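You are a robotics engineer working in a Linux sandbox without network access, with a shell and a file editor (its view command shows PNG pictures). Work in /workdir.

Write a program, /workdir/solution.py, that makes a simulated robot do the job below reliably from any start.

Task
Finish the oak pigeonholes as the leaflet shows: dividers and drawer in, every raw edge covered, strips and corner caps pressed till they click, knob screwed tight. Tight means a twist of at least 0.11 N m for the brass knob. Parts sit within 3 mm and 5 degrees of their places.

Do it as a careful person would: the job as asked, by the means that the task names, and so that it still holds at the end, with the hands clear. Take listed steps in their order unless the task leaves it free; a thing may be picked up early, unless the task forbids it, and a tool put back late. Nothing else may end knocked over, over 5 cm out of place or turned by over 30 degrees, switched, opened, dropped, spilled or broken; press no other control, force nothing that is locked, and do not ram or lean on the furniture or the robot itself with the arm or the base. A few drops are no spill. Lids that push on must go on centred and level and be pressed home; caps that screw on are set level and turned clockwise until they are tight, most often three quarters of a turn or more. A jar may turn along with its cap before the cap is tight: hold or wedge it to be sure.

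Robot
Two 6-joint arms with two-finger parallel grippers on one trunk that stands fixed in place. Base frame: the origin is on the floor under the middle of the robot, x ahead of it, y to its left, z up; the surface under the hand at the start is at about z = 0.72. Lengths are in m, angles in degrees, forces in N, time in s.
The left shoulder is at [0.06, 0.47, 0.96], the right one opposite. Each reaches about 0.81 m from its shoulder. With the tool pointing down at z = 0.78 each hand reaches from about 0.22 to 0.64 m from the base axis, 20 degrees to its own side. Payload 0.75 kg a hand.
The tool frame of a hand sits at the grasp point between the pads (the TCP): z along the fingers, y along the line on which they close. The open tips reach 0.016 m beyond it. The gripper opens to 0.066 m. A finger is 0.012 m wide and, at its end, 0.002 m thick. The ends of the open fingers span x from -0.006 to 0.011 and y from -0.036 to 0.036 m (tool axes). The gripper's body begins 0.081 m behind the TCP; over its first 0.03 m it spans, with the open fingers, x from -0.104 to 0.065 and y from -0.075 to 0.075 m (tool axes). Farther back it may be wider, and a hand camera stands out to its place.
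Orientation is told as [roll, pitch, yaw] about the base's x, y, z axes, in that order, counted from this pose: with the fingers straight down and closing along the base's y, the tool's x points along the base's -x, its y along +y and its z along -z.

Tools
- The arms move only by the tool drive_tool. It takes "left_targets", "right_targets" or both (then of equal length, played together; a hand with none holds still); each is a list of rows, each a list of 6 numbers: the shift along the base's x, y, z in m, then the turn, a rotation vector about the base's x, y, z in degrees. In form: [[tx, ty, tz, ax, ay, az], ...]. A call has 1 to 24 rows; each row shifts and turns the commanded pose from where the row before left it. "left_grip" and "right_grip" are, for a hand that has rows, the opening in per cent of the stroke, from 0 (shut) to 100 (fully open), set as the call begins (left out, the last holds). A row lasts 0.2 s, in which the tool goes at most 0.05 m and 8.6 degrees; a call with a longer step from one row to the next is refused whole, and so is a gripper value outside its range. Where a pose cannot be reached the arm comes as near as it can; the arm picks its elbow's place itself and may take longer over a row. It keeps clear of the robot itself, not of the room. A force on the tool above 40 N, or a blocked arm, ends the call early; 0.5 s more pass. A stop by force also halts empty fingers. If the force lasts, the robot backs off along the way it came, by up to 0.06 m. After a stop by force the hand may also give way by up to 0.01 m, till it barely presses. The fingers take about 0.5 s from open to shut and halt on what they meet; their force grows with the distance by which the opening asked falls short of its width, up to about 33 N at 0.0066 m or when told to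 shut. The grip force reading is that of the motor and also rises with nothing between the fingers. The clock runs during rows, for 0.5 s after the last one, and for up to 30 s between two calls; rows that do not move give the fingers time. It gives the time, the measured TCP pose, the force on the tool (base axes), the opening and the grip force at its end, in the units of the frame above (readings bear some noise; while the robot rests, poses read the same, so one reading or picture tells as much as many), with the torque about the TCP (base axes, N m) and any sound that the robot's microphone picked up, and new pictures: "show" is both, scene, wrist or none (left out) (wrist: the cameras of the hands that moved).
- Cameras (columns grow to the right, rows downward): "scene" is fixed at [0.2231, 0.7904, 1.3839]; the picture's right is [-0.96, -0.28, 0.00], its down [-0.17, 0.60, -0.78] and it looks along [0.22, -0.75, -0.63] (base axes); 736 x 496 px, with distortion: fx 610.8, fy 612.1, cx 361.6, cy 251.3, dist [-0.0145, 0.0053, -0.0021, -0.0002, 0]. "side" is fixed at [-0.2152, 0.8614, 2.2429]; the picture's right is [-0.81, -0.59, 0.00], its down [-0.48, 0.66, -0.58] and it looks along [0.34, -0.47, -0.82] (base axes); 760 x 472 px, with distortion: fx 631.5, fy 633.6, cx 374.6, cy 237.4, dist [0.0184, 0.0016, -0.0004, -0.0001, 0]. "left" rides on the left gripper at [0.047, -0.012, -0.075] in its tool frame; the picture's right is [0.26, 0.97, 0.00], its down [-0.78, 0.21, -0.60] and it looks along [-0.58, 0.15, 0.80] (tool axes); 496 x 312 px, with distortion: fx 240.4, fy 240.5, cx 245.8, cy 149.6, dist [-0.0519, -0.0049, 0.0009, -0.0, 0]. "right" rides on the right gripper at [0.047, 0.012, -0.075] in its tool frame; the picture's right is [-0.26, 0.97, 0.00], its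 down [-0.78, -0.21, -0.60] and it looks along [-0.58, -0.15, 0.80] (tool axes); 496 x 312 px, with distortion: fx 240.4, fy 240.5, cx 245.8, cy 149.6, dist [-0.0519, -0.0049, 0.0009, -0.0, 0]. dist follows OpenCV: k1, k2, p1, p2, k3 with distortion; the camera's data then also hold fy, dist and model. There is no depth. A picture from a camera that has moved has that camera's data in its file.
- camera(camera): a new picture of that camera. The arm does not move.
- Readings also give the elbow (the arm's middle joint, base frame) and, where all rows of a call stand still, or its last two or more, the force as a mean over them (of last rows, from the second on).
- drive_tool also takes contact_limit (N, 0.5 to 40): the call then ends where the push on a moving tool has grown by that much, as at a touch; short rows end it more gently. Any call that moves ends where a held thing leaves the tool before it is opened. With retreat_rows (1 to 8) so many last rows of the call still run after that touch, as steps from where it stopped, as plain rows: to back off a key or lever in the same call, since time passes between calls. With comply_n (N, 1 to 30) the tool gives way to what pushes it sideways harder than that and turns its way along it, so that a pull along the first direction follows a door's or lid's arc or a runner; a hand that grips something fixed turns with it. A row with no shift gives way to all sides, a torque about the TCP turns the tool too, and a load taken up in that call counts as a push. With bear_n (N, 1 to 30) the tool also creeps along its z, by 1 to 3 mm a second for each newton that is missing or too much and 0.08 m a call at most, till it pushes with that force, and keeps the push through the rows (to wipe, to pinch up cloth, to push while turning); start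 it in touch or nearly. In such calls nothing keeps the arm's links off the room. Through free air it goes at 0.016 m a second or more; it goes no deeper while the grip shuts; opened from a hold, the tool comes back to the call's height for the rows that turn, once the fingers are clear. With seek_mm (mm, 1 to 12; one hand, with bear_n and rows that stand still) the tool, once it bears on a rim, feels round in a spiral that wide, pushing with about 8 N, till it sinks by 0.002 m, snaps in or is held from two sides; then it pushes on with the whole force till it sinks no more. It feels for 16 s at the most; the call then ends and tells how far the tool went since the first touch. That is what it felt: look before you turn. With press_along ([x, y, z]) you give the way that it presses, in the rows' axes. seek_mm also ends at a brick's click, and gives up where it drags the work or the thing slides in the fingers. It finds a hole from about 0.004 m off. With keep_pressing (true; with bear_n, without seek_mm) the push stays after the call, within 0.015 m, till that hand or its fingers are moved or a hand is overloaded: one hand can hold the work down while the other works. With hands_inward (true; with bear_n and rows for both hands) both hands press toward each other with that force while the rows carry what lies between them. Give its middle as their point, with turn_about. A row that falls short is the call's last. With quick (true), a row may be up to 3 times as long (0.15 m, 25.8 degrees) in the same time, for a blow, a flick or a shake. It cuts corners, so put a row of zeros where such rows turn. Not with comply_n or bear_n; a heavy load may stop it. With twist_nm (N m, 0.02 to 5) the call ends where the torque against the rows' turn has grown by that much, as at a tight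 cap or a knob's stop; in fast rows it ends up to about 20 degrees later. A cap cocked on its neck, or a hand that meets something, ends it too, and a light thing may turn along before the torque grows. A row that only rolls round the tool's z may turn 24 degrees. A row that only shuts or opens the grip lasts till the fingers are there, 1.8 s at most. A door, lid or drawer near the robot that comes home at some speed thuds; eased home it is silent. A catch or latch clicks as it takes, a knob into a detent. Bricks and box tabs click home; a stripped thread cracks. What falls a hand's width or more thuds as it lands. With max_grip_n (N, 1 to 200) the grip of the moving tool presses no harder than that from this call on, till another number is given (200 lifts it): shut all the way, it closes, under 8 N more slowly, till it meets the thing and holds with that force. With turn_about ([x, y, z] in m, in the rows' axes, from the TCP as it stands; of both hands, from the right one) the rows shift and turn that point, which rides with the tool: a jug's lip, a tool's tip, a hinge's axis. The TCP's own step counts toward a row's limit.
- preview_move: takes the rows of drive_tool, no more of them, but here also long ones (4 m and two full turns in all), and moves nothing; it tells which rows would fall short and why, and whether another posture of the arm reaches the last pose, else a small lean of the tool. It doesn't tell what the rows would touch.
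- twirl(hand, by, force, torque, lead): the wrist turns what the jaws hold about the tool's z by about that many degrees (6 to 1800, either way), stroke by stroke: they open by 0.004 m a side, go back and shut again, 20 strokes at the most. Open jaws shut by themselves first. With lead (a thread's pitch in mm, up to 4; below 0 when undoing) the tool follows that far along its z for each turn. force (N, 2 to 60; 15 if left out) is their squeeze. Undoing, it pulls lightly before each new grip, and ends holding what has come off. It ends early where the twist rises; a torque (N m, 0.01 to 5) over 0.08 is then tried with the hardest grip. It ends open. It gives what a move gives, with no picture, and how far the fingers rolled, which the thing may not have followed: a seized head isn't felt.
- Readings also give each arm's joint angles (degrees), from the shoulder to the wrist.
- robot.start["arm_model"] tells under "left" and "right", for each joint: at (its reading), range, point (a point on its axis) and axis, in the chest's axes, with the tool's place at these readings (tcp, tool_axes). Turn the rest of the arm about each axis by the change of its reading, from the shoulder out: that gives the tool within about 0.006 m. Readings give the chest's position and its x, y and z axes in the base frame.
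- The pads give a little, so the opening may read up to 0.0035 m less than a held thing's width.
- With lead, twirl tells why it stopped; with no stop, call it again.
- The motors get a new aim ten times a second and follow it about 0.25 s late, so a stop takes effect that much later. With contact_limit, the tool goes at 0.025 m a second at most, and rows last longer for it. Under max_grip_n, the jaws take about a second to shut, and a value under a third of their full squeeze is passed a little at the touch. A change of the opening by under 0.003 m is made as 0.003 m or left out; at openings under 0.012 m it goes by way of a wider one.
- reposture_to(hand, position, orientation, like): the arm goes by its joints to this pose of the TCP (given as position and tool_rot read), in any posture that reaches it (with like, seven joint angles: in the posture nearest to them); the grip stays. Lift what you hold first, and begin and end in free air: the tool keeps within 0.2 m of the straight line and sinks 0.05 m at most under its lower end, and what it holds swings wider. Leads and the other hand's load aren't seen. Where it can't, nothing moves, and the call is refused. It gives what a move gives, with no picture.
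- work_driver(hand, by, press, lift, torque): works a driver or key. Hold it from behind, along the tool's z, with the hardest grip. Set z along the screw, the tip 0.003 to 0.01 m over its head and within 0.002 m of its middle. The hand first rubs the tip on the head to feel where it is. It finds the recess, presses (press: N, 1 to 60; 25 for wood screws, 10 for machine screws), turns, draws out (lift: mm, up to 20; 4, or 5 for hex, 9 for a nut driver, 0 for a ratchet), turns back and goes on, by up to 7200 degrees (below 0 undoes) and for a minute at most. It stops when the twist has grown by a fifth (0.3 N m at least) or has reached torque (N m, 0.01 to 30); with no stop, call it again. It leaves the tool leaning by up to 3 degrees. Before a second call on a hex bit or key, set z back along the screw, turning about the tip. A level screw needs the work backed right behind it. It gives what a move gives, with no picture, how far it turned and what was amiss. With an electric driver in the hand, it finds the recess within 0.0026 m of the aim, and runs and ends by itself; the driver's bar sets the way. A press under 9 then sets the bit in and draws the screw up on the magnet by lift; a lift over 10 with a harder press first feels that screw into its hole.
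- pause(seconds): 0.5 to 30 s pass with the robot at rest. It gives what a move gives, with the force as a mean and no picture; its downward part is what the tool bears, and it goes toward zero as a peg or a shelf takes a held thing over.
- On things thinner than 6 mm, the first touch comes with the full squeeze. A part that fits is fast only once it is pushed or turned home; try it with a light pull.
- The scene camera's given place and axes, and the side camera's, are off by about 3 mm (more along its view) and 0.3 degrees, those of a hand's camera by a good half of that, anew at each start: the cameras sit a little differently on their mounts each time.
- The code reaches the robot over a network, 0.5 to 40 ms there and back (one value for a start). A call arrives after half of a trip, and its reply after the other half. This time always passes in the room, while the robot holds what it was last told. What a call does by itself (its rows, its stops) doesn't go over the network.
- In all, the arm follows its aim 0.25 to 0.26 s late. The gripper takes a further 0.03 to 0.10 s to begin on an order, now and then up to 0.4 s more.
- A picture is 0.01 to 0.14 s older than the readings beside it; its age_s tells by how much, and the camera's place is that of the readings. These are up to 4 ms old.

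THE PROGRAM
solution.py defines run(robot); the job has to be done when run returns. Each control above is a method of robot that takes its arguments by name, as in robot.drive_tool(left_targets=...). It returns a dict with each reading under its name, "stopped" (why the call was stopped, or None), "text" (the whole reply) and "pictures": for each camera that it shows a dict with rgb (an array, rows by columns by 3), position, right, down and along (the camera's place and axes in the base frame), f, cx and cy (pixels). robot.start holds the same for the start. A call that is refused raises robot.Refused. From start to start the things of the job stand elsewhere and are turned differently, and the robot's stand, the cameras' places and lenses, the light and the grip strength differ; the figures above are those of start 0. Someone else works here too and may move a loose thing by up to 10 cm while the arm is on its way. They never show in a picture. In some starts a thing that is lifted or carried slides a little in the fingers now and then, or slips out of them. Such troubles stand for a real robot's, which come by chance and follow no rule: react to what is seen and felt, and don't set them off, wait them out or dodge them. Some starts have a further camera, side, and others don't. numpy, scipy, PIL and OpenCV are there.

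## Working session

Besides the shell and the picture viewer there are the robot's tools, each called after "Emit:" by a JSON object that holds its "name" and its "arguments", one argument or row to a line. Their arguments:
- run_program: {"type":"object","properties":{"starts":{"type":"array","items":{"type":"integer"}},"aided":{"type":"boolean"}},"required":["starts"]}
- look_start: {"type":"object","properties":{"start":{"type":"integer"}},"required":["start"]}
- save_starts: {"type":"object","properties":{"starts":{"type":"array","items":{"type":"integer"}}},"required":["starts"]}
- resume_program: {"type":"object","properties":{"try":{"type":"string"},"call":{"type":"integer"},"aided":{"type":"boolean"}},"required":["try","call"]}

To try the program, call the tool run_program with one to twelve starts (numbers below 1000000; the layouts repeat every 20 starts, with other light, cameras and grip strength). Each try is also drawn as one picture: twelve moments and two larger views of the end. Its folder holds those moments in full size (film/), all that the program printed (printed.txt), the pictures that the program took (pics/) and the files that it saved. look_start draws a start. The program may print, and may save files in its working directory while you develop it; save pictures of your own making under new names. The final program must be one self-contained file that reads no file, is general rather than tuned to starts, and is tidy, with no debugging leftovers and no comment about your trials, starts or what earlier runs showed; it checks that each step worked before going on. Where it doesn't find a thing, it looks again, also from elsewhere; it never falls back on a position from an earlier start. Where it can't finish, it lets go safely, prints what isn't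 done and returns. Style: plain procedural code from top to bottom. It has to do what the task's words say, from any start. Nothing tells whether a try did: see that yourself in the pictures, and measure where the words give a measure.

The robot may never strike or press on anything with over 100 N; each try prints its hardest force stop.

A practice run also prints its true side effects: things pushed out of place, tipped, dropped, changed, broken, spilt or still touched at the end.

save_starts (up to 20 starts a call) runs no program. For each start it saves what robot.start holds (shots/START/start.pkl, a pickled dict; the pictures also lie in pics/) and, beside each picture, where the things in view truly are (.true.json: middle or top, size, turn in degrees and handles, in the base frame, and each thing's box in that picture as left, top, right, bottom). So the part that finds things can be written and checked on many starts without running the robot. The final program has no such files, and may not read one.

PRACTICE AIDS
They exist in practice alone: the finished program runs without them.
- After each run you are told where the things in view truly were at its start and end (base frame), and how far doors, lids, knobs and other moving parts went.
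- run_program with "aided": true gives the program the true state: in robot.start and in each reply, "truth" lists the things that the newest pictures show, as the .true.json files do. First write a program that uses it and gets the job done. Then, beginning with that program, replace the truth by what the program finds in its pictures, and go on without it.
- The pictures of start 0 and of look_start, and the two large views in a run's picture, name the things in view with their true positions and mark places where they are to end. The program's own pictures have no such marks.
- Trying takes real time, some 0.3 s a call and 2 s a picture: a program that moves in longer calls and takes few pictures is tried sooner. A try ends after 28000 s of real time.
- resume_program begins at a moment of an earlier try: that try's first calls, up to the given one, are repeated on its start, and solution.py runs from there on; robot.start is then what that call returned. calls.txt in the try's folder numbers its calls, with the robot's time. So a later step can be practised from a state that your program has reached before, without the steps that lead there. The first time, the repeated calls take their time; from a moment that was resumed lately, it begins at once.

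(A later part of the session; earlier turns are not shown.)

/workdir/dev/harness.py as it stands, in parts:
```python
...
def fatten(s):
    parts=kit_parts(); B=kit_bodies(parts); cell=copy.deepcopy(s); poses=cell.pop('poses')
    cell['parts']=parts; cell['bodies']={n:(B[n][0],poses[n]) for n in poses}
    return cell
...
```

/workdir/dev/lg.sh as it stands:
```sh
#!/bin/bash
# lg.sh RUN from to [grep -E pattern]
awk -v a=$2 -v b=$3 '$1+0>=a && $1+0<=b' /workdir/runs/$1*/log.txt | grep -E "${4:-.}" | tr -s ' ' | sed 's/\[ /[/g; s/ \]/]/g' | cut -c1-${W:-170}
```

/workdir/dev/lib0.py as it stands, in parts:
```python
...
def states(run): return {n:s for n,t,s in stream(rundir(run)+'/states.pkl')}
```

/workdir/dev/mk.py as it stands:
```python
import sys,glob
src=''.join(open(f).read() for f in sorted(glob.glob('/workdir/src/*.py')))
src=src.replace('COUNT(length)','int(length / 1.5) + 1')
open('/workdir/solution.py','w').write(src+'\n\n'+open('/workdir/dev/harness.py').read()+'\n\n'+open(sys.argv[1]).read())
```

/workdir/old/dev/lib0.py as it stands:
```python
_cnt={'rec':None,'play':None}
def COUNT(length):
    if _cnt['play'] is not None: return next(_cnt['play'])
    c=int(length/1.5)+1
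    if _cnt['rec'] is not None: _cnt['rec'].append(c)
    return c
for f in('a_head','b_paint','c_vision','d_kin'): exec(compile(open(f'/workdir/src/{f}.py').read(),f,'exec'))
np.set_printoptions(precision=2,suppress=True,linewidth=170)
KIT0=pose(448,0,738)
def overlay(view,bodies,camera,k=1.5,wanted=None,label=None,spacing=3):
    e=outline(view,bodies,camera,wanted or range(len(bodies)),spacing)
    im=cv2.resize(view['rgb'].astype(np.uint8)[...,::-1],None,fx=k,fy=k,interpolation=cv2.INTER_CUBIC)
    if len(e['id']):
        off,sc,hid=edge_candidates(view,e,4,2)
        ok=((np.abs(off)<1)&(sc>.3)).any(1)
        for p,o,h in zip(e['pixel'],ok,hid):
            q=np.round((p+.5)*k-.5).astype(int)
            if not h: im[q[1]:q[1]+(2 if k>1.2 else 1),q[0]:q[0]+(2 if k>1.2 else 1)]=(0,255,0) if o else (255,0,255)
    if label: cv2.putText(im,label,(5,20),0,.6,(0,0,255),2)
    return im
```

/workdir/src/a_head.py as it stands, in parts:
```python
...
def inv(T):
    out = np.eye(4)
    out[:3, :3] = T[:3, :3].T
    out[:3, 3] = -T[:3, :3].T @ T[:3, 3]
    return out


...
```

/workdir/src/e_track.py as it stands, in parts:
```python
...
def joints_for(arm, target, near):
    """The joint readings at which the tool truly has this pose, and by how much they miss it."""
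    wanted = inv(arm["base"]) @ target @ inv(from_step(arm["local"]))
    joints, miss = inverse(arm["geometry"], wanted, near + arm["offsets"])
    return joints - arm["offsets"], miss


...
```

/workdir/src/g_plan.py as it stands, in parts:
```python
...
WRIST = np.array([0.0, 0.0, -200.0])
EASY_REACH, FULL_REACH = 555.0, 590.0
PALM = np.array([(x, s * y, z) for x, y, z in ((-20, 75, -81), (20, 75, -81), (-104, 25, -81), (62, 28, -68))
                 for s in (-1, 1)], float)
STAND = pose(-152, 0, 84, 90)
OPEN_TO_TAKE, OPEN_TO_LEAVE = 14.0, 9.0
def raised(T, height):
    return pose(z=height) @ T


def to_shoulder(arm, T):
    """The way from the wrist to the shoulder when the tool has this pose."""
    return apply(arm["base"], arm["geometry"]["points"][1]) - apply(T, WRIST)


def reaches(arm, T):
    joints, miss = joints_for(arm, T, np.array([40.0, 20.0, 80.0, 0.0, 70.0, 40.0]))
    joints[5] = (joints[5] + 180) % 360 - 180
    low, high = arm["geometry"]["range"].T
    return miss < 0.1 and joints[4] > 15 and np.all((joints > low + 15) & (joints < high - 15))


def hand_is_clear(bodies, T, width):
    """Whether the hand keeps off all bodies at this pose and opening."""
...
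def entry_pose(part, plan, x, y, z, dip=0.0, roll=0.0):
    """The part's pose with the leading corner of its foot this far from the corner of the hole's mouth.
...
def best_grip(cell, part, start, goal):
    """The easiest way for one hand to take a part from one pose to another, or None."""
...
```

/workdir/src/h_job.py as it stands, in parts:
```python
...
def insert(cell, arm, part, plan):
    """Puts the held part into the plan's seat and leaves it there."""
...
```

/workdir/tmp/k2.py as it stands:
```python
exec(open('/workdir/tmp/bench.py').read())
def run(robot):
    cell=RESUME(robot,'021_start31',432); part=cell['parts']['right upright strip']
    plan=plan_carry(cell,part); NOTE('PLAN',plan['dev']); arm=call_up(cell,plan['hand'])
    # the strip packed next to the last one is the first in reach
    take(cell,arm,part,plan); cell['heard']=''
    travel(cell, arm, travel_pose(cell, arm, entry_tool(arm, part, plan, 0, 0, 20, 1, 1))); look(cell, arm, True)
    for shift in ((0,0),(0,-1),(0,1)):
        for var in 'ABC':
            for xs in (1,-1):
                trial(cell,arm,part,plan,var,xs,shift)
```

```bash
cd /workdir; cat > tmp/r3.py <<'E'
import sys; sys.path.insert(0,'/workdir/dev')
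from lib0 import *
def why(cell, part, start, plan):
    arm, to_tool, width = cell["arms"][plan["hand"]], inv(plan["grasp"]), part["size"][1]
    others = {name: body for name, body in cell["bodies"].items() if name != part["name"]}
    take, tilted = start @ to_tool, entry_pose(part, plan, 0, 0, part["entry"][0][2], 1, 1) @ to_tool
    leave = entry_pose(part, plan, 0, 0, -part["loose"]) @ to_tool
    poses = [take, raised(take, 50), leave, raised(leave, part["loose"] + 10), raised(tilted, 25)]
    print(plan['dev'],round(plan['cost'],1),[(round(np.linalg.norm(to_shoulder(arm, T))), int(reaches(arm, T))) for T in poses],hand_is_clear({**others, "part": (part["shape"], start)}, take, width + OPEN_TO_TAKE),hand_is_clear(others, leave, width + OPEN_TO_LEAVE),hand_is_clear(others, raised(tilted, 1.5), width))
    return False
import lib0
lib0.plan_fits=why
run,n,name=sys.argv[1],int(sys.argv[2]),sys.argv[3]
cell=fatten(states(run)[n]); part=cell['parts'][name]
goal=part['home'] if len(sys.argv)<5 else cell['parts'][sys.argv[4]]['home']
best_grip(cell,part,cell['bodies'][name][1],goal)
E
python3 tmp/r3.py 021_start31 324 "far strip" | head -12; grep -E "CHECK|PLAN" runs/021_start28/log.txt | tail -6 | cut -c1-150
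```

```text
('right', 6.4, 0, 40, -21, 0, [314, 579]) 4.6 [(314, 1), (312, 1), (579, 0), (580, 0), (525, 1)] True True True
('right', 6.4, 0, 40, -11, 0, [322, 585]) 4.6 [(322, 1), (320, 1), (584, 0), (586, 0), (531, 1)] True True True
('right', 6.4, 0, 35, -21, 0, [325, 588]) 5.4 [(325, 1), (324, 1), (588, 0), (589, 0), (532, 1)] True True True
('right', 6.4, 180, 40, -11, 180, [577, 585]) 7.1 [(577, 0), (575, 0), (584, 0), (586, 0), (531, 1)] True True True
('right', 6.4, 180, 35, -21, 180, [572, 588]) 7.4 [(572, 0), (571, 0), (588, 0), (589, 0), (532, 1)] True True True
('right', 6.4, 180, 40, -21, 180, [587, 579]) 8.4 [(587, 0), (585, 0), (579, 0), (580, 0), (525, 1)] True True True
166 PLAN left divider ('left', 36, 0, 15, 0, 180, [386, 554]) True
194 == CHECK left divider clock 330.9 real 610 cpu 33
194 PLAN far right cap ('left', 7.7, 0, 0, 0, 270, [294, 459]) False
215 == CHECK far right cap clock 366.5 real 679 cpu 36
    fit_part(cell,part); CHECK(cell,name)
215 == CHECK failed clock 366.5 real 679 cpu 36
```

```bash
cd /workdir; cat >> tmp/r3.py <<'E'
E
sed -i 's|    return False|    print("     ",[np.round(joints_for(arm,T,np.array([40.0, 20.0, 80.0, 0.0, 70.0, 40.0]))[0]) for T in poses[:3:2]]); return False|' tmp/r3.py; python3 tmp/r3.py 021_start31 324 "far strip" | head -4;  python3 tmp/r3.py 021_start28 215 "near right cap" | head -8; python3 - <<'E'
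import pickle
st=pickle.load(open('/workdir/shots/3/start.pkl','rb'))
print(st['arm_model']['right']['range'],st['arm_model']['right']['at'])
E
```

```text
('right', 6.4, 0, 40, -21, 0, [314, 579]) 4.6 [(314, 1), (312, 1), (579, 0), (580, 0), (525, 1)] True True True
      [array([  41.,   28.,  129., -105.,   27.,  142.]), array([ 30.,  57.,  46.,  43.,  61., -77.])]
('right', 6.4, 0, 40, -11, 0, [322, 585]) 4.6 [(322, 1), (320, 1), (584, 0), (586, 0), (531, 1)] True True True
      [array([  40.,   29.,  127., -104.,   27.,  140.]), array([ 31.,  59.,  42.,  42.,  62., -75.])]
('left', 7.7, 0, 40, 0, 270, [201, 572]) 2.8 [(201, 0), (195, 1), (572, 0), (573, 1), (545, 1)] True True True
      [array([  46.,   24.,  152., -133.,   36.,  176.]), array([ 60.,  56.,  50.,  27.,  41., -45.])]
('left', 7.7, 270, 40, 0, 0, [278, 572]) 3.2 [(278, 1), (273, 1), (572, 0), (573, 1), (545, 1)] True True True
      [array([   1.,   27.,  137.,   71.,   41., -156.]), array([ 60.,  56.,  50.,  27.,  41., -45.])]
('left', 7.7, 90, 40, 0, 180, [391, 572]) 3.6 [(391, 1), (388, 1), (572, 0), (573, 1), (545, 1)] True True True
      [array([ 46.,  37., 111., -31.,  65., 156.]), array([ 60.,  56.,  50.,  27.,  41., -45.])]
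('left', 7.7, 0, 35, 0, 270, [210, 586]) 4.0 [(210, 0), (206, 1), (586, 0), (587, 0), (559, 1)] True True True
      [array([  43.,   21.,  151., -130.,   28.,  169.]), array([ 61.,  59.,  41.,  19.,  50., -38.])]
[[-175.0, 175.0], [-104.0, 70.0], [0.0, 0.0], [2.0, 178.0], [-175.0, 175.0], [-105.0, 126.0], [-175.0, 175.0]] [44.56, 22.7, 0.0, 74.56, 0.0, 84.01, 44.17]
```

```bash
cd /workdir; python3 - <<'E'
p='src/g_plan.py'; s=open(p).read()
s=s.replace('''    low, high = arm["geometry"]["range"].T
    return miss < 0.1 and joints[4] > 15 and np.all((joints > low + 15) & (joints < high - 15))''','''    low, high = arm["geometry"]["range"].T
    return miss < 0.1 and joints[4] > 15 and np.all(np.minimum(joints - low, high - joints) > JOINT_MARGINS)''')
s=s.replace('''EASY_REACH, FULL_REACH = 555.0, 590.0
''','''EASY_REACH, FULL_REACH = 555.0, 590.0
JOINT_MARGINS = (15, 7, 15, 15, 15, 15)
''')
open(p,'w').write(s)
E
python3 tmp/p.py | cut -c1-140; python3 dev/mk.py tmp/k2.py
```

```text
left upright           0.63 ('left', 36, 0, 20, 0, 0, [385, 557]) [ 0.  47.5] ['3/9/71', '3/11/35', '3/17/23']
right upright          3.42 ('left', 36, 0, 5, 0, 180, [452, 543]) [-152.    0.] ['3/4/71', '3/14/57', '3/21/47']
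right upright          0.33 ('right', 36, 180, 10, 0, 180, [487, 558]) [  0.  -47.5] ['3/18/61', '3/16/59', '3/20/49']
middle divider         0.74 ('left', 36, 0, 20, 0, 180, [470, 563]) [-32.   0.] ['3/14/62', '3/9/46', '3/21/35']
right divider          3.44 ('left', 36, 0, 5, 0, 180, [542, 543]) [-152.    0.] ['3/4/71', '3/18/55', '3/21/59']
right divider          0.32 ('right', 36, 180, 10, 0, 180, [487, 551]) [ 32.   -94.95] ['3/18/61', '3/16/59', '3/12/46']
left divider           3.37 ('left', 22, 0, 5, -5, 180, [418, 582]) [32.   94.95] ['3/18/61', '3/7/55', '3/21/45']
far right cap          4.75 ('left', 7.7, 0, 0, 0, 270, [297, 462]) [-102.    142.45] ['3/4/71', '3/17/51', '3/21/28']
far right cap          1.63 ('right', 7.7, 180, 35, 0, 180, [561, 491]) [ 102.   -142.45] ['3/17/60', '3/17/44', '3/18/19', '3/10/38']
near right cap         3.25 ('left', 7.7, 270, 40, 0, 0, [282, 573]) [-102.   -142.45] ['3/12/61', '3/17/47', '3/22/20', '3/9/26']
far left cap           0.77 ('left', 7.7, 0, 15, 0, 0, [288, 567]) [102.   142.45] ['3/4/71', '3/16/24', '3/15/16', '3/9/55']
near left cap          0.19 ('left', 7.7, 0, 0, 0, 270, [358, 462]) [-102.    142.45] ['3/4/71', '3/11/54', '3/21/35', '3/10/51']
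far strip              4.62 ('right', 6.4, 0, 40, -21, 0, [315, 579]) [102.   0.] ['3/11/51', '3/11/27', '4/33/15', '3/13/31']
near strip             0.13 ('right', 6.4, 0, 0, 0, 0, [464, 551]) [-102.    0.] ['3/4/71', '3/12/31', '3/20/50', '3/9/62']
left wall strip        6.06 ('right', 6.4, 0, 35, -7, 0, [273, 571]) [ 0.  47.5] ['3/4/71', '3/12/25', '3/20/21']
left wall strip        0.6 ('left', 6.4, 0, 15, 0, 0, [560, 491]) [  0.   142.45] ['3/16/57', '3/12/65', '3/9/35', '3/10/53']
left upright strip     2.43 ('right', 6.4, 0, 35, -7, 0, [250, 571]) [ 0.  47.5] ['3/10/59', '3/10/20', '3/21/18', '3/12/43']
right upright strip    0.27 ('right', 6.4, 0, 10, 0, 0, [318, 550]) [  0.  -47.5] ['3/4/71', '3/15/39', '3/15/22', '3/11/66']
right wall strip       0.09 ('right', 6.4, 0, 0, 0, 0, [346, 513]) [   0.   -142.45] ['3/4/71', '3/14/53', '3/14/35', '3/10/56']
left divider strip     4.05 ('right', 6.4, 0, 10, -3, 0, [497, 559]) [-32.   0.] ['3/4/71', '3/9/56', '3/19/43']
left divider strip     0.71 ('left', 6.4, 180, 20, 0, 0, [555, 538]) [32.   94.95] ['3/17/65', '3/17/59', '3/8/31', '3/11/59']
middle divider strip   0.32 ('right', 6.4, 0, 10, -3, 0, [484, 559]) [-32.   0.] ['3/11/59', '3/9/57', '3/19/43', '3/10/60']
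right divider strip    0.19 ('right', 6.4, 0, 5, 0, 0, [497, 555]) [ 32.   -94.95] ['3/4/71', '3/15/59', '3/19/44', '3/12/65']
drawer                 0.62 ('left', 8, 0, 20, 0, 0, [412, 553]) [-66.   0.] ['3/11/64', '3/8/45', '3/19/38', '3/9/54']
knob                   0.26 ('left', 9, 315, 15, 0, 0, [335, 544]) [-66.   0.] ['3/4/71', '3/10/37', '3/14/18']
```

Emit:
{"name": "resume_program", "arguments": {
  "try": "021_start31",
  "call": 432
}}

```text
start 31: the program ran to its end; ended at 1130 s after 240 calls; force stops 0; side effects: ph mid0 is still touched; picture: runs/025_start31/film.png
truly, at the start (base frame, m): upright divider middle [0.503, 0.375, 0.768], turned -90.0 degrees; upright divider middle [0.503, 0.325, 0.768], turned -90.0 degrees; short divider middle [0.558, 0.275, 0.768], turned 0.0 degrees; short divider middle [0.448, 0.275, 0.768], turned 0.0 degrees; short divider middle [0.558, 0.225, 0.768], turned 0.0 degrees; little drawer middle [0.443, 0.21, 0.784], turned 0.0 degrees; corner cap middle [0.338, 0.375, 0.739], turned -90.0 degrees; corner cap middle [0.338, 0.333, 0.739], turned -90.0 degrees; corner cap middle [0.338, 0.291, 0.739], turned -90.0 degrees; corner cap middle [0.338, 0.249, 0.739], turned -90.0 degrees; long edge strip middle [0.448, -0.22, 0.747], turned 0.0 degrees; medium edge strip middle [0.398, -0.298, 0.747], turned -90.0 degrees; medium edge strip middle [0.398, -0.376, 0.747], turned -90.0 degrees; long edge strip middle [0.448, -0.259, 0.747], turned 0.0 degrees; medium edge strip middle [0.398, -0.337, 0.747], turned -90.0 degrees; medium edge strip middle [0.398, -0.415, 0.747], turned -90.0 degrees
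truly, at the end (base frame, m): upright divider middle [0.452, 0.033, 0.786], turned -90.0 degrees; upright divider middle [0.452, -0.063, 0.786], turned 90.0 degrees; short divider middle [0.42, -0.015, 0.786], turned -90.0 degrees; short divider middle [0.484, 0.08, 0.786], turned 90.0 degrees; short divider middle [0.484, -0.11, 0.786], turned -90.0 degrees; little drawer middle [0.443, 0.21, 0.784], turned 0.0 degrees; corner cap middle [0.554, -0.158, 0.829], turned 90.0 degrees; corner cap middle [0.35, -0.158, 0.829], turned 180.0 degrees; corner cap middle [0.554, 0.127, 0.829], turned -90.0 degrees; corner cap middle [0.35, 0.127, 0.829], turned -180.0 degrees; long edge strip middle [0.35, -0.015, 0.829], turned 90.0 degrees; medium edge strip middle [0.452, 0.127, 0.829], turned -90.0 degrees; medium edge strip middle [0.445, -0.062, 0.851], turned -90.0 degrees; long edge strip middle [0.554, -0.015, 0.829], turned 90.0 degrees; medium edge strip middle [0.398, -0.337, 0.747], turned -90.0 degrees; medium edge strip middle [0.398, -0.415, 0.747], turned -90.0 degrees
```

```bash
cd /workdir; W=260 dev/lg.sh 025 0 9999 "TRIAL|PLAN" | sed 's/TRIAL right_upright_strip//; s/\. / /g; s/\.\]/]/g'
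```

```text
432 PLAN ('right', 6.4, 0, 10, 0, 0, [319, 549])
457  A 1 [0 0] [-2.7 -1.9 -0.2] [-2.2 1.5 -6.8] [-2.4 3.3 -9.7] [6 -2 -10.3] [8.4 -1.7 -6.5] [8.1 -1.5 -4.6] | look 454 [8 -0.4 4.6] | wig [-0.5 4.3] [0.5 4.2] [-0.4 4.5] 
471  A -1 [0 0] [-3.8 -0.9 -2.3] [-3.5 0.5 -5] [-3.8 0.5 -9] [0.6 0.2 -9.6] [2.2 -0.2 -8.7] [1.6 0.7 -6.1] | look 468 [1.9 1.5 6.7] | wig [-0.2 7.1] [1.8 6.5] [1.8 7.1] 
484  B 1 [0 0] [-2.7 -0.3 -4.4] [-2.3 -0.2 -5.8] [-2.2 0.6 -8.2] [-1.9 1 -7.7] [-1.7 0.7 -4.7] | look 481 [-2 0.9 4.9] | wig [-0.3 5] [0.8 4.6] [0.1 4.7] 
497  B -1 [0 0] [-4.1 -2.3 -3.7] [-4.3 -0 -4] [-4.4 0.8 -6.1] [1.5 0.4 -7.1] [2.1 0.5 -4.8] | look 494 [2.9 0.9 4.6] | wig [-0.5 4.7] [1.1 4.7] [0.9 4.7] 
508  C 1 [0 0] [0.2 -2.8 -1.3] [1.4 0.5 -0.4] [0.9 0 -2.5] | look 505 [0.5 0.6 2.8] | wig [-0.8 2.9] [0 2.9] [-0.5 2.9] 
519  C -1 [0 0] [-1.2 -1.9 -1.2] [0.6 0.2 0.6] [1.8 1 -4] | look 516 [2.3 0.8 4.6] | wig [-0.7 4.8] [1.1 4.8] [0.8 4.9] 
533  A 1 [0 -1] [-2.7 -2.3 -0.5] [-2.3 3.7 -4.4] [-3.4 4 -8.3] [6.2 -1.3 -9.6] [8.8 -1.5 -5.5] [8.1 -1.4 -3.3] | look 530 [8 -0.7 3.3] | wig [-0.5 3.1] [0.3 3.1] [-0.6 3.3] 
547  A -1 [0 -1] [-3.6 -2.8 -1.4] [-2.7 1.5 -3.6] [-1.5 4.6 -8.1] [1.4 3 -8.3] [2.7 2.1 -3.4] [3.1 2.1 -1.3] | look 544 [3.2 2.7 1.8] | wig [-0.3 4.8] [0.8 4.6] [0.5 4.7] 
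560  B 1 [0 -1] [-2.9 -1.3 -5.2] [-3.1 0.1 -6.1] [-2.9 0.9 -7.5] [-2.1 1.2 -7.3] [-1.7 1.1 -4.1] | look 557 [-2.1 1.1 4.6] | wig [-0.2 4.7] [1 4.4] [0.8 4.5] 
573  B -1 [0 -1] [-5.2 -2 -4] [-4 1.3 -4.4] [-2.9 1.8 -3.9] [2.6 1.3 -4.6] [2.9 1.3 -1.4] | look 570 [2.9 1.5 1.8] | wig [-0.2 4.6] [1.2 4.4] [1.2 4.5] 
584  C 1 [0 -1] [0.4 -3.3 -1.7] [1.3 -0.9 -0] [0.4 0.4 -3.5] | look 581 [0.8 0.6 3.7] | wig [-0.6 3.8] [0.6 3.4] [-0 3.8] 
595  C -1 [0 -1] [-1.3 -3.5 -1.4] [1 0.9 -1.6] [1.3 1.3 -3.4] | look 592 [1.4 0.9 3.7] | wig [-0.9 3.6] [0.8 3.6] [0.7 3.7] 
609  A 1 [0 1] [-2.8 -1.6 -0.1] [-2.1 0.3 -4.4] [-0.4 0.1 -9.1] [3.5 -1.1 -8.8] [5.3 -1.6 -2.9] [4.9 -1.8 -1] | look 606 [4.5 -0.8 3.6] | wig [-0.6 3.2] [0.2 3.5] [-0.5 3.6] 
623  A -1 [0 1] [-4.6 -1.2 -2.2] [-4.8 0 -5.4] [-5.4 1.1 -9.7] [1.6 0.8 -10] [2.8 0.8 -5.6] [3.3 1.2 -3.3] | look 620 [3.6 1.4 4.5] | wig [-0.2 4.4] [1.7 4.4] [1.1 4.5] 
636  B 1 [0 1] [-3.3 0 -3] [-3.3 0.6 -2.5] [-3.5 0.3 -4.4] [-2.8 0.9 -3.9] [-2.6 0.6 -0.8] | look 633 [-3 0.5 1.2] | wig [-0 1.2] [0.7 1.4] [0.5 1.1] 
649  B -1 [0 1] [-4 -0.9 -1.9] [-3 -0.6 -2.2] [-2.6 0.8 -4.4] [-1.4 0.1 -4.6] [-0.8 0 -1] | look 646 [-1.2 0.6 3.1] | wig [0.2 3.1] [0.8 2.9] [0.3 3] 
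660  C 1 [0 1] [1.4 -0.5 -4] [3.4 0.1 -3.9] [2.2 1 -6.3] | look 657 [2.2 1 3.4] | wig [0.3 3.5] [0.5 3.4] [0.6 3.4] 
671  C -1 [0 1] [-3.8 -0.6 -3.3] [-1.8 0.2 -1.3] [-1.1 0.7 -3.3] | look 668 [-0.8 0.8 3.2] | wig [-0.4 3.2] [0.7 2.7] [0.5 2.9] 
```

```bash
cd /workdir; cat dev/view.py | head -30; W=200 dev/lg.sh 025 432 700 "held|grip" | head -42 | cut -c1-130; python3 dev/view.py 025 1.2 3 454 468 481 505 633 668
```

```text
import sys; sys.path.insert(0,'/workdir/dev')
from lib0 import *
run=sys.argv[1]; k=float(sys.argv[2]); cols=int(sys.argv[3]); Rp=replies(run); S=states(run); ims=[]
args=sys.argv[4:]
crop=None
if args and args[0].startswith('crop='): crop=[int(x) for x in args.pop(0)[5:].split(',')]
ids=[]
for a in args:
    raw=a.endswith('r'); a=a.rstrip('r')
    if '-' in a:
        lo,hi=map(int,a.split('-')); ids+=[(n,raw) for n in sorted(Rp) if lo<=n<=hi and Rp[n][2]['pictures']]
    else: ids.append((int(a),raw))
for n,raw in ids:
    for h,p in Rp[n][2]['pictures'].items():
        if raw or n not in S or h not in('left','right'):
            im=cv2.resize(p['rgb'][...,::-1],None,fx=k,fy=k,interpolation=cv2.INTER_CUBIC)
        else:
            c=fatten(S[n]); a=c['arms'][h]
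            im=overlay(hand_view(a,p),c['bodies'],tool_pose(a)@a['mount'],k)
        if crop: im=im[int(crop[1]*k):int(crop[3]*k),int(crop[0]*k):int(crop[2]*k)].copy()
        cv2.putText(im,f'{n}{h[0]}',(5,20),0,.6,(0,0,255),2); ims.append(im)
grid(ims,cols)
441 grip right upright strip 15.0 [2.84 1.06 -0.37 0. -0.33 -0.17]
444 held [-0.31 -0.11 -0.29 0.08 -0.16 -0.02] 24 24 | far [-0.14 0.05 -0.31 0.14 -0.32 0.13] 30 32 
446 held [-0.31 -0.32 -0.39 -0.25 -0.13 -0.18] 50 50 | far [-0.32 -0.1 -1.31 -0.01 0.33 -0.11] 42 42 
454 held [-0.12 -0.51 -0.4 -0.75 0.04 0.13] 55 57 | far [-0.4 -0.05 -2.38 -0.03 0.01 -0.02] 40 41 
460 held [-0.02 -0.34 -0.45 -1.37 0.18 -0.22] 52 59 | far [-0.15 0.03 -2.29 -0.15 0.38 -0.5] 41 46 
468 held [-0.08 -0.59 -0.27 -0.27 -0.01 0.44] 39 45 | far [-0.46 -0.05 -2.48 0.05 -0.12 0.4] 31 39 
474 held [-0.06 -0.5 -0.22 -0.17 -0.01 0.66] 37 43 | far [-0.76 0.07 -2.57 0.09 -0.68 0.46] 45 45 SLID
481 held [-0.01 -0.06 -0.03 -0.09 -0. 0.02] 36 40 | far [-0.05 -0.01 -0.28 -0. -0. 0.02] 35 40 
487 held [0.51 -0.1 0.45 -0.34 0.28 -0.24] 41 41 | far [0.15 -0.1 0.52 -0.2 0.57 -0.17] 40 40 
494 held [-0.01 -0.07 -0.03 -0.13 0. -0.04] 34 39 | far [-0.06 -0.01 -0.35 -0.02 0.01 -0.05] 35 40 
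500 held [-0.07 0.04 -0.04 -0.05 -0.03 -0.09] 42 43 | far [-0.04 0.03 0. -0.05 -0.08 -0.1] 42 43 
505 held [0.01 -0.12 0.02 -0.36 0.02 -1.02] 50 52 | far [-0. -0.11 -0.06 -0.19 0.15 -1.01] 45 47 
511 held [-0.06 -0.67 -0.28 -0.81 -0.02 0.22] 30 42 | far [-0.43 -0.09 -3.21 -0.06 0.03 0.14] 13 25 
516 held [-0. -0.13 -0.02 -0.27 0. -0.51] 39 42 | far [-0.09 -0.01 -0.54 -0.09 0.14 -0.48] 37 40 
522 held [-0.01 -0.04 0.06 -0.19 -0.02 -1.07] 46 51 | far [0.43 -0.26 0.91 -0.31 0.8 -0.81] 50 50 
530 held [0.02 -0.26 0.03 -0.32 -0. -0.93] 49 54 | far [-0.02 -0.19 -0.21 -0.19 -0.02 -0.97] 44 49 
536 held [-0.11 -0.07 -0.18 -0.82 0.03 -1.44] 51 61 | far [0.21 -0.17 -0.04 -0.34 1.4 -1.2] 52 55 
544 held [0.03 -0.44 0.04 -0.38 -0.01 -1.08] 46 51 | far [0.03 -0.43 0.02 -0.25 -0.21 -1.16] 45 50 
550 held [-0.4 -0.22 -0.28 -0.07 -0.25 -1.09] 49 49 | far [-0.11 -0.25 -0.2 -0.12 -0.56 -1.17] 52 52 
557 held [0.04 -0.42 0.09 -0.14 -0.04 -0.81] 46 49 | far [0.05 -0.41 0.11 -0.2 -0.39 -0.89] 44 47 
563 held [-0.03 -0.22 -0.11 -0.13 -0.02 0.54] 20 32 | far [-0.16 0.03 -1.28 0.14 -0.39 0.39] 20 31 
570 held [0. -0.41 -0.02 -0.54 0. -1.04] 50 55 | far [-0.03 -0.35 -0.32 -0.24 -0.12 -1.14] 45 49 
576 held [-0.33 -0.2 -0.26 -0.18 -0.2 -0.94] 47 47 | far [-0.11 -0.18 -0.39 -0.13 -0.32 -0.98] 47 47 
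581 held [-0.03 -0.36 -0.13 -1.1 0.06 -1.84] 57 62 | far [-0.05 -0.35 -0.43 -0.38 0.39 -1.88] 56 61 
587 held [-0.07 -0.72 -0.35 -1.27 0.01 -0.67] 33 54 | far [-0.3 -0.51 -2.56 -0.28 -0.53 -0.97] 30 44 
592 held [-0.06 -0.34 -0.24 -1.28 0.08 -1.63] 55 60 | far [-0.11 -0.3 -0.76 -0.34 0.51 -1.69] 53 60 
598 held [-0.02 -0.19 -0.09 -0.12 -0.01 0.48] 4 38 | far [-0.93 0.09 -3.41 -0.44 1.71 -2.26] 36 53 SLID
606 held [0.11 0.06 0.3 0.88 -0.07 0.13] 43 49 | far [0.44 -0.47 2.71 -0.26 -0.13 0.35] 60 61 SLID
612 held [-0.04 0.18 -0.14 -0.04 0.05 0.41] 37 47 | far [0.16 0.11 -0.03 0.09 1.07 0.67] 38 46 
620 held [-0.01 -0.04 -0.02 0.76 -0.05 1.96] 35 39 | far [0.14 -0.26 0.91 0.27 -0.95 1.8] 50 51 SLID
626 held [-0.05 0.06 -0.14 -0.06 0. 0.44] 20 51 | far [-0.92 0.42 -3.41 0.07 0.31 0.04] 36 53 SLID
633 held [0.04 0.31 0.14 0.83 -0. 0.14] 33 37 | far [0.37 -0.05 1.92 0.03 -0.23 0.2] 37 42 
639 held [-0.41 0.44 -0.2 1.3 -0.27 0.48] 42 42 | far [-0.14 0.28 0.94 0.45 -1.22 0.35] 37 37 
646 held [0.05 0.37 0.17 0.66 0.01 -0.6] 37 39 | far [0.32 0.03 1.84 -0.03 0.17 -0.46] 52 54 SLID
652 held [0.05 0.21 0.19 0.49 -0.02 -0.44] 12 47 | far [0.91 -0.25 3.46 -0.11 0.6 0.04] 34 51 SLID
657 held [-0.24 -0.4 -0.7 -1.47 0.08 -0.23] 46 60 | far [-0.57 0.08 -2.95 -0.13 0.55 -0.33] 58 60 SLID
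663 held [0.04 0.21 0.1 0.24 0.02 -0.25] 19 55 | far [0.66 -0.13 3.09 -0.07 0.46 0.22] 24 31 
668 held [-0.07 0.06 -0.21 -0.62 0.08 -0.43] 56 62 | far [-0.12 0.09 -0.57 -0.06 0.61 -0.4] 57 60 
```

View /workdir/tmp/m.png

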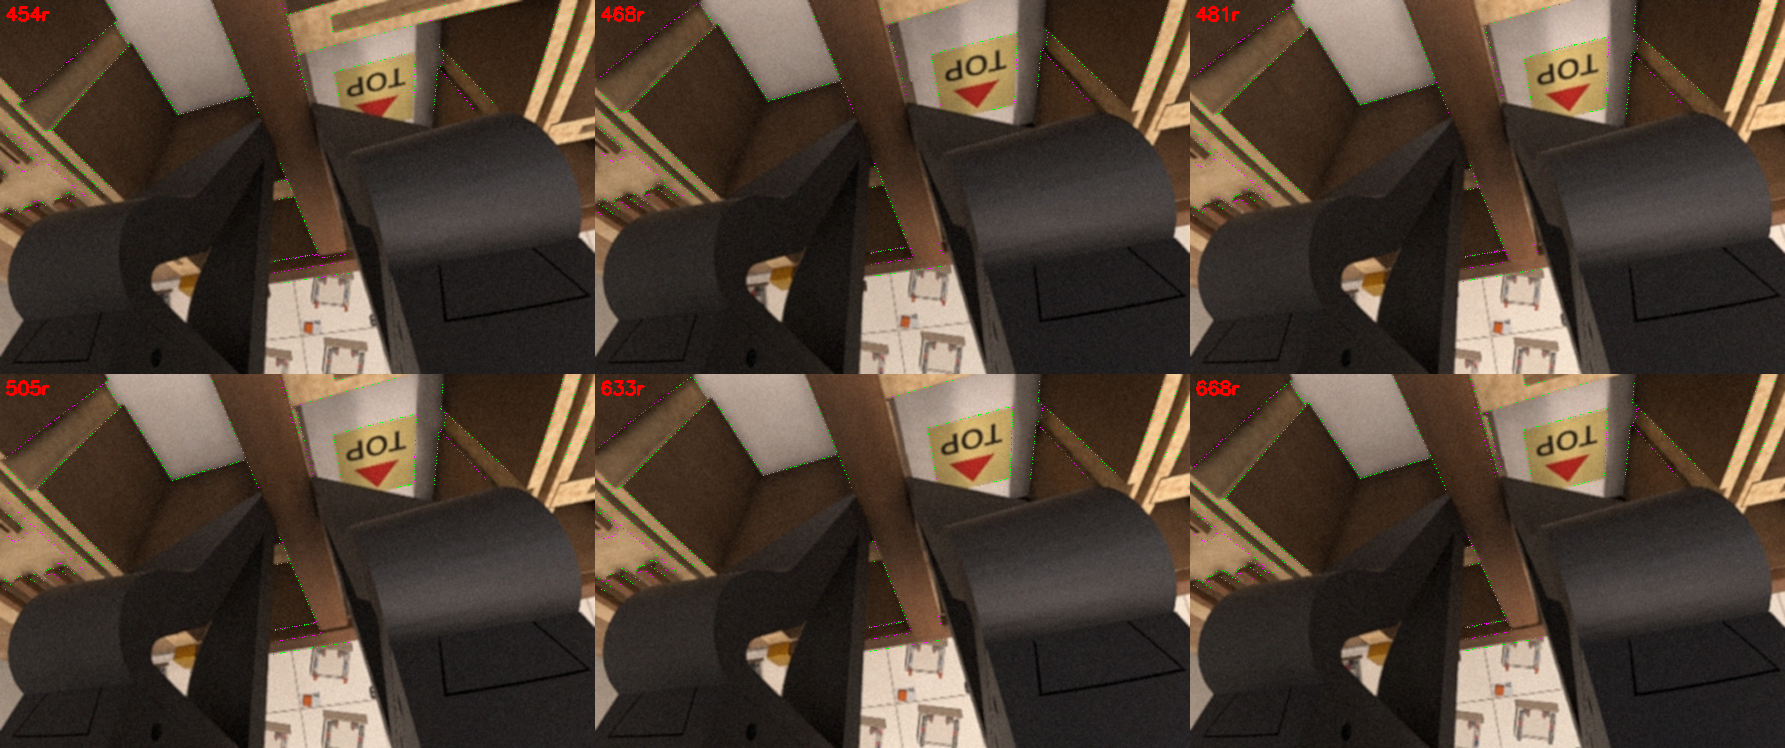

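```bash
cd /workdir; W=200 dev/lg.sh 025 432 456 | cut -c1-140; python3 dev/view.py 025 2.2 2 crop=150,0,400,312 437-444
```

```text
432 PLAN ('right', 6.4, 0, 10, 0, 0, [319, 549])
433 move left [2.66 2.23 -2.55 0.21 0.21 -0.04]
434 move right [-1.27 2.16 1.84 -0.12 -0.41 0.41]
435 hand right [1.62 0.25 -2.42 -0.08 -0.19 0.03] 210 293 
435 see right upright strip [0.02 0.42 -0. 0. -0.01 0.25] 17 38
435 see drawer [0. 0. 0. 0. 0. 0.] 0 0
436 move right [0.11 -2.08 -0.82 0.12 0.07 -0.36]
437 hand right [0.13 -0.2 -0.54 0.08 -0.15 -0.11] 195 285 
437 see right upright strip [0.04 0.99 0.02 -0.01 -0.03 -0.08] 68 87
437 see drawer [0. 0. 0. 0. 0. 0.] 0 0
438 move right [-1.39 -1.45 -2.28 -0.11 0.36 0.06]
439 hand right [-0.16 -0.04 0.02 0.03 0.02 -0.04] 156 248 
440 move right [2.34 1.88 -0.46 0.01 -0.33 -0.16]
441 grip right upright strip 15.0 [2.84 1.06 -0.37 0. -0.33 -0.17]
442 move right [0.66 0.16 0.74 -0.25 -0.17 -0.13]
443 move right [0.27 1.14 -4.29 0. 0.23 0.49]
444 hand right [-0.37 0.95 1.13 0.1 -0.09 -0.16] 529 633 
444 held [-0.31 -0.11 -0.29 0.08 -0.16 -0.02] 24 24 | far [-0.14 0.05 -0.31 0.14 -0.32 0.13] 30 32 
445 move right [0.15 0.51 0.15 0.11 -0.16 0.09]
446 hand right [-0.59 0.2 0.19 0.06 0.1 0.03] 500 595 
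446 held [-0.31 -0.32 -0.39 -0.25 -0.13 -0.18] 50 50 | far [-0.32 -0.1 -1.31 -0.01 0.33 -0.11] 42 42 
447 move right [0.66 -1.47 2.37 0.25 -0.39 -0.29]
448 guide [-3. -2.2 -1.5 1. 1.] [0.77 -3.04 8.31 20.26 -6.18 0.82] [0.9, 1.5, 3.7]
449 guide [-3. 1.8 -5.5 1. 1.] [0.26 -6.4 1.64 20.18 -5.57 0.71] [1.3, 3.2, 3.7]
450 guide [-3. 1. -7.5 1. 0.] [0.43 -3.31 -1.06 -0.34 -5.96 -0.4] [-3.4, -6.4, -0.2]
451 guide [1.5 0.2 -7.5 1. 0.] [-7.96 1.99 -1.72 -0.11 -5.57 0.04] [6.4, 6.2, -1.1]
452 guide [1.5 0. -7.5 0.25 0.] [-8.82 1.71 -4.3 -0.17 -0.88 0.18] [-8.2, -8.0, 7.2]
453 guide [0.5 0. -5.4 0. 0.] [-8.14 1.49 -4.57 -0.38 0.71 0.35] [-9.8, -9.2, 6.9]
454 hand right [-0.97 0.29 0.39 -0. 0.06 0.13] 442 518 
454 held [-0.12 -0.51 -0.4 -0.75 0.04 0.13] 55 57 | far [-0.4 -0.05 -2.38 -0.03 0.01 -0.02] 40 41 
455 guide [0. -2. -5.4] [-5.35 0.63 -4.33 -0.63 1.07 -0.14] [-7.9, -10.8, 7.5]
456 guide [0. 2. -5.4] [-3.12 -0.46 -4.23 -0.03 0.42 0.21] [6.1, 8.3, 2.3]
```

View /workdir/tmp/m.png

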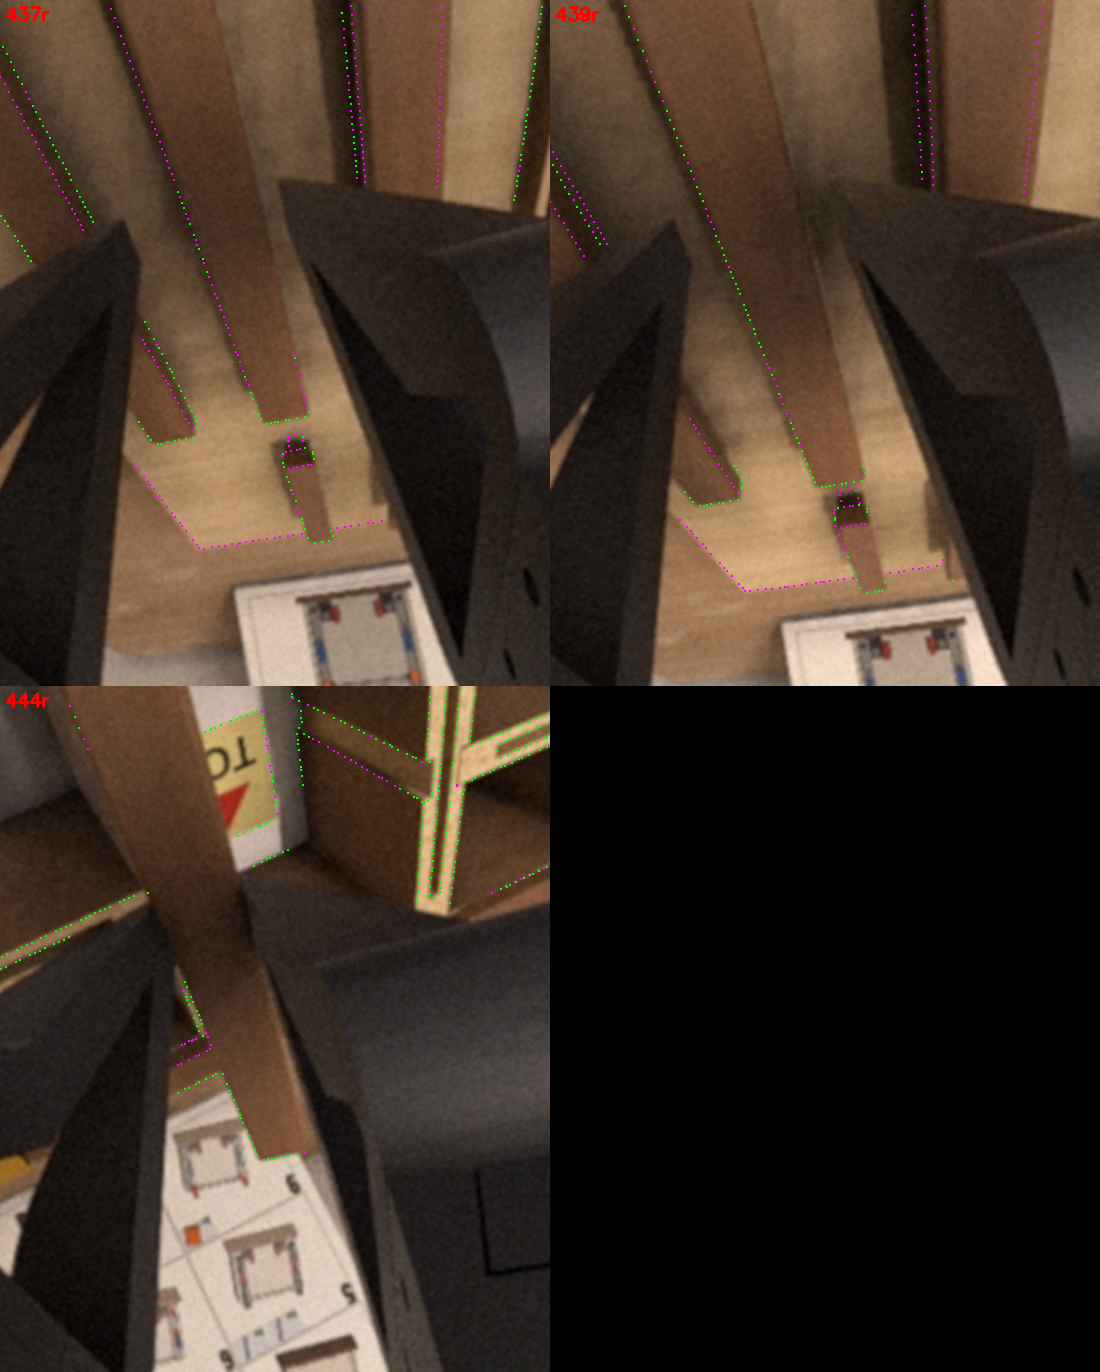

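```bash
cd /workdir; W=200 dev/lg.sh 025 668 700 | cut -c1-140;  python3 dev/view.py 025 2.6 4 crop=200,130,340,260 444 446 460 474 487 522 576 612 639 663 481 494 | tail -1; cat runs/025_start31/*.true.json 2>/dev/null | head -5; ls runs/025_start31 runs/025_start31/pics | head -20
```

```text
668 hand right [-0.38 0.15 0.25 0.04 0.03 0.09] 405 489 
668 held [-0.07 0.06 -0.21 -0.62 0.08 -0.43] 56 62 | far [-0.12 0.09 -0.57 -0.06 0.61 -0.4] 57 60 
669 guide [0. -2. -5.4] [-0.29 0.32 -3.19 0.14 -0.06 0.08] [-5.0, -7.1, 7.6]
670 guide [0. 2. -5.4] [-0.78 -0.81 -2.75 0.54 -0.63 0.53] [7.6, 11.4, -0.5]
671 guide [0. 0. -5.4] [-0.68 -0.53 -2.85 0.15 -0.16 -0.] [-2.1, -3.0, 6.1]
671 TRIAL right_upright_strip C -1 [0 1] [-3.8 -0.6 -3.3] [-1.8 0.2 -1.3] [-1.1 0.7 -3.3] | look 668 [-0.8 0.8 3.2] | wig [-0.4 3.2] [0.7 2.
672 guide [0. 0. 15.] [-3.48 -0.3 14.75 -0.02 0.31 0.42] [-0.1, 0.5, -3.6]
runs/025_start31:
calls.txt
film
film.png
log.txt
pics
printed.txt
replies.pkl
solution.py
states.pkl

runs/025_start31/pics:
488_right.json
488_right.png
490_right.json
490_right.png
492_right.json
492_right.png
497_right.json
497_right.png
```

View /workdir/tmp/m.png

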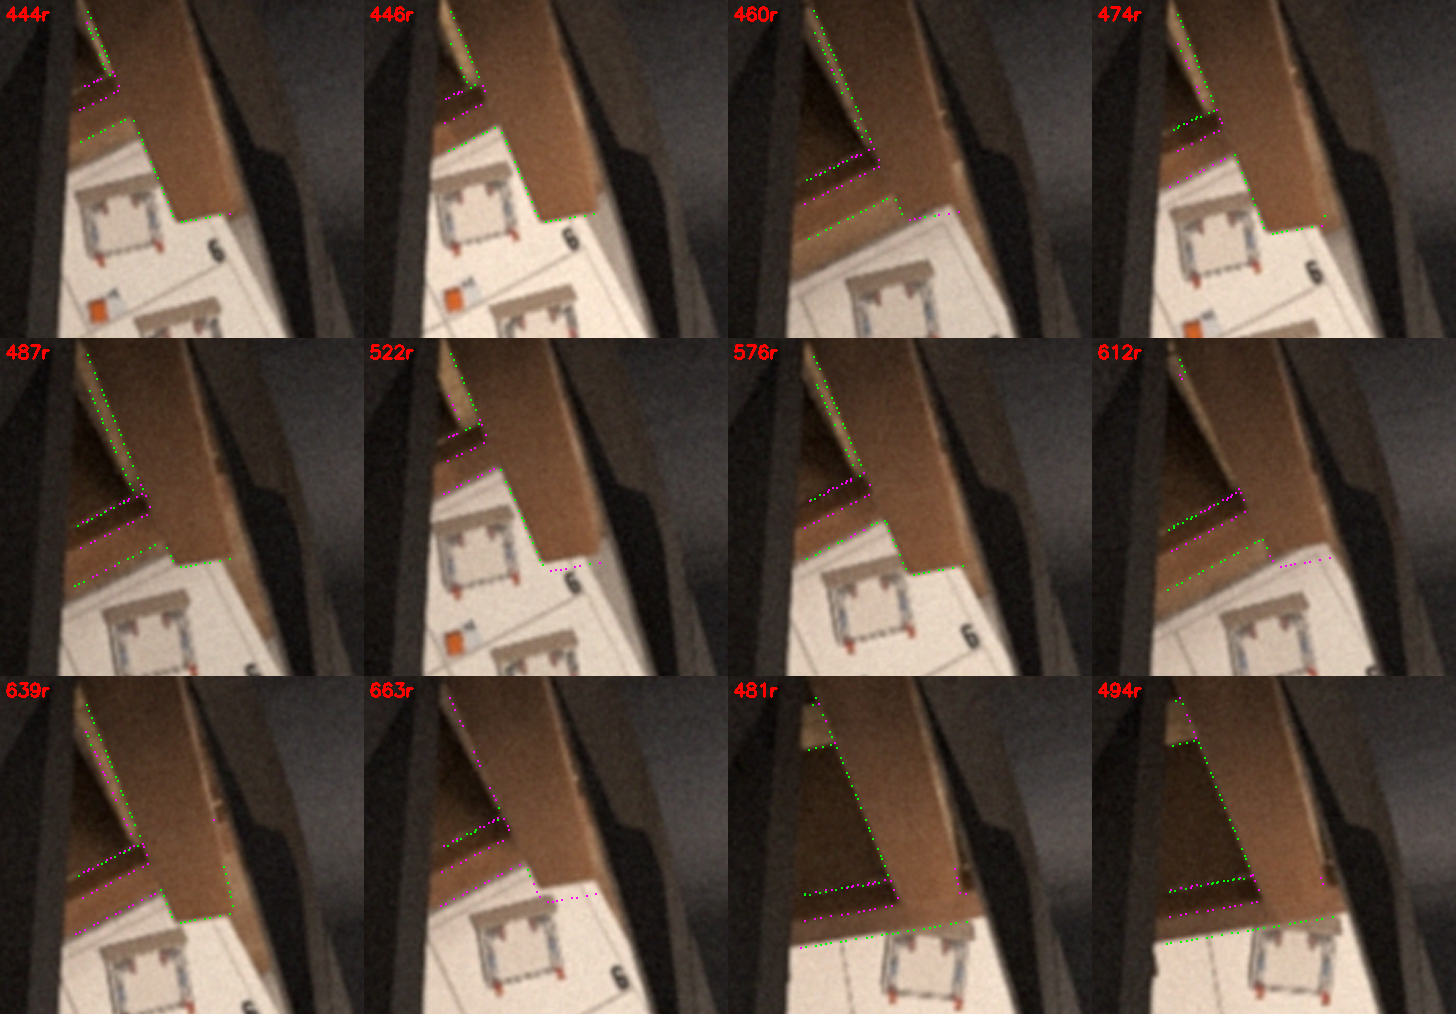

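```bash
cd /workdir; python3 dev/view.py 025 1.9 2 435 437 439 439r
```

```text
(no output)
```

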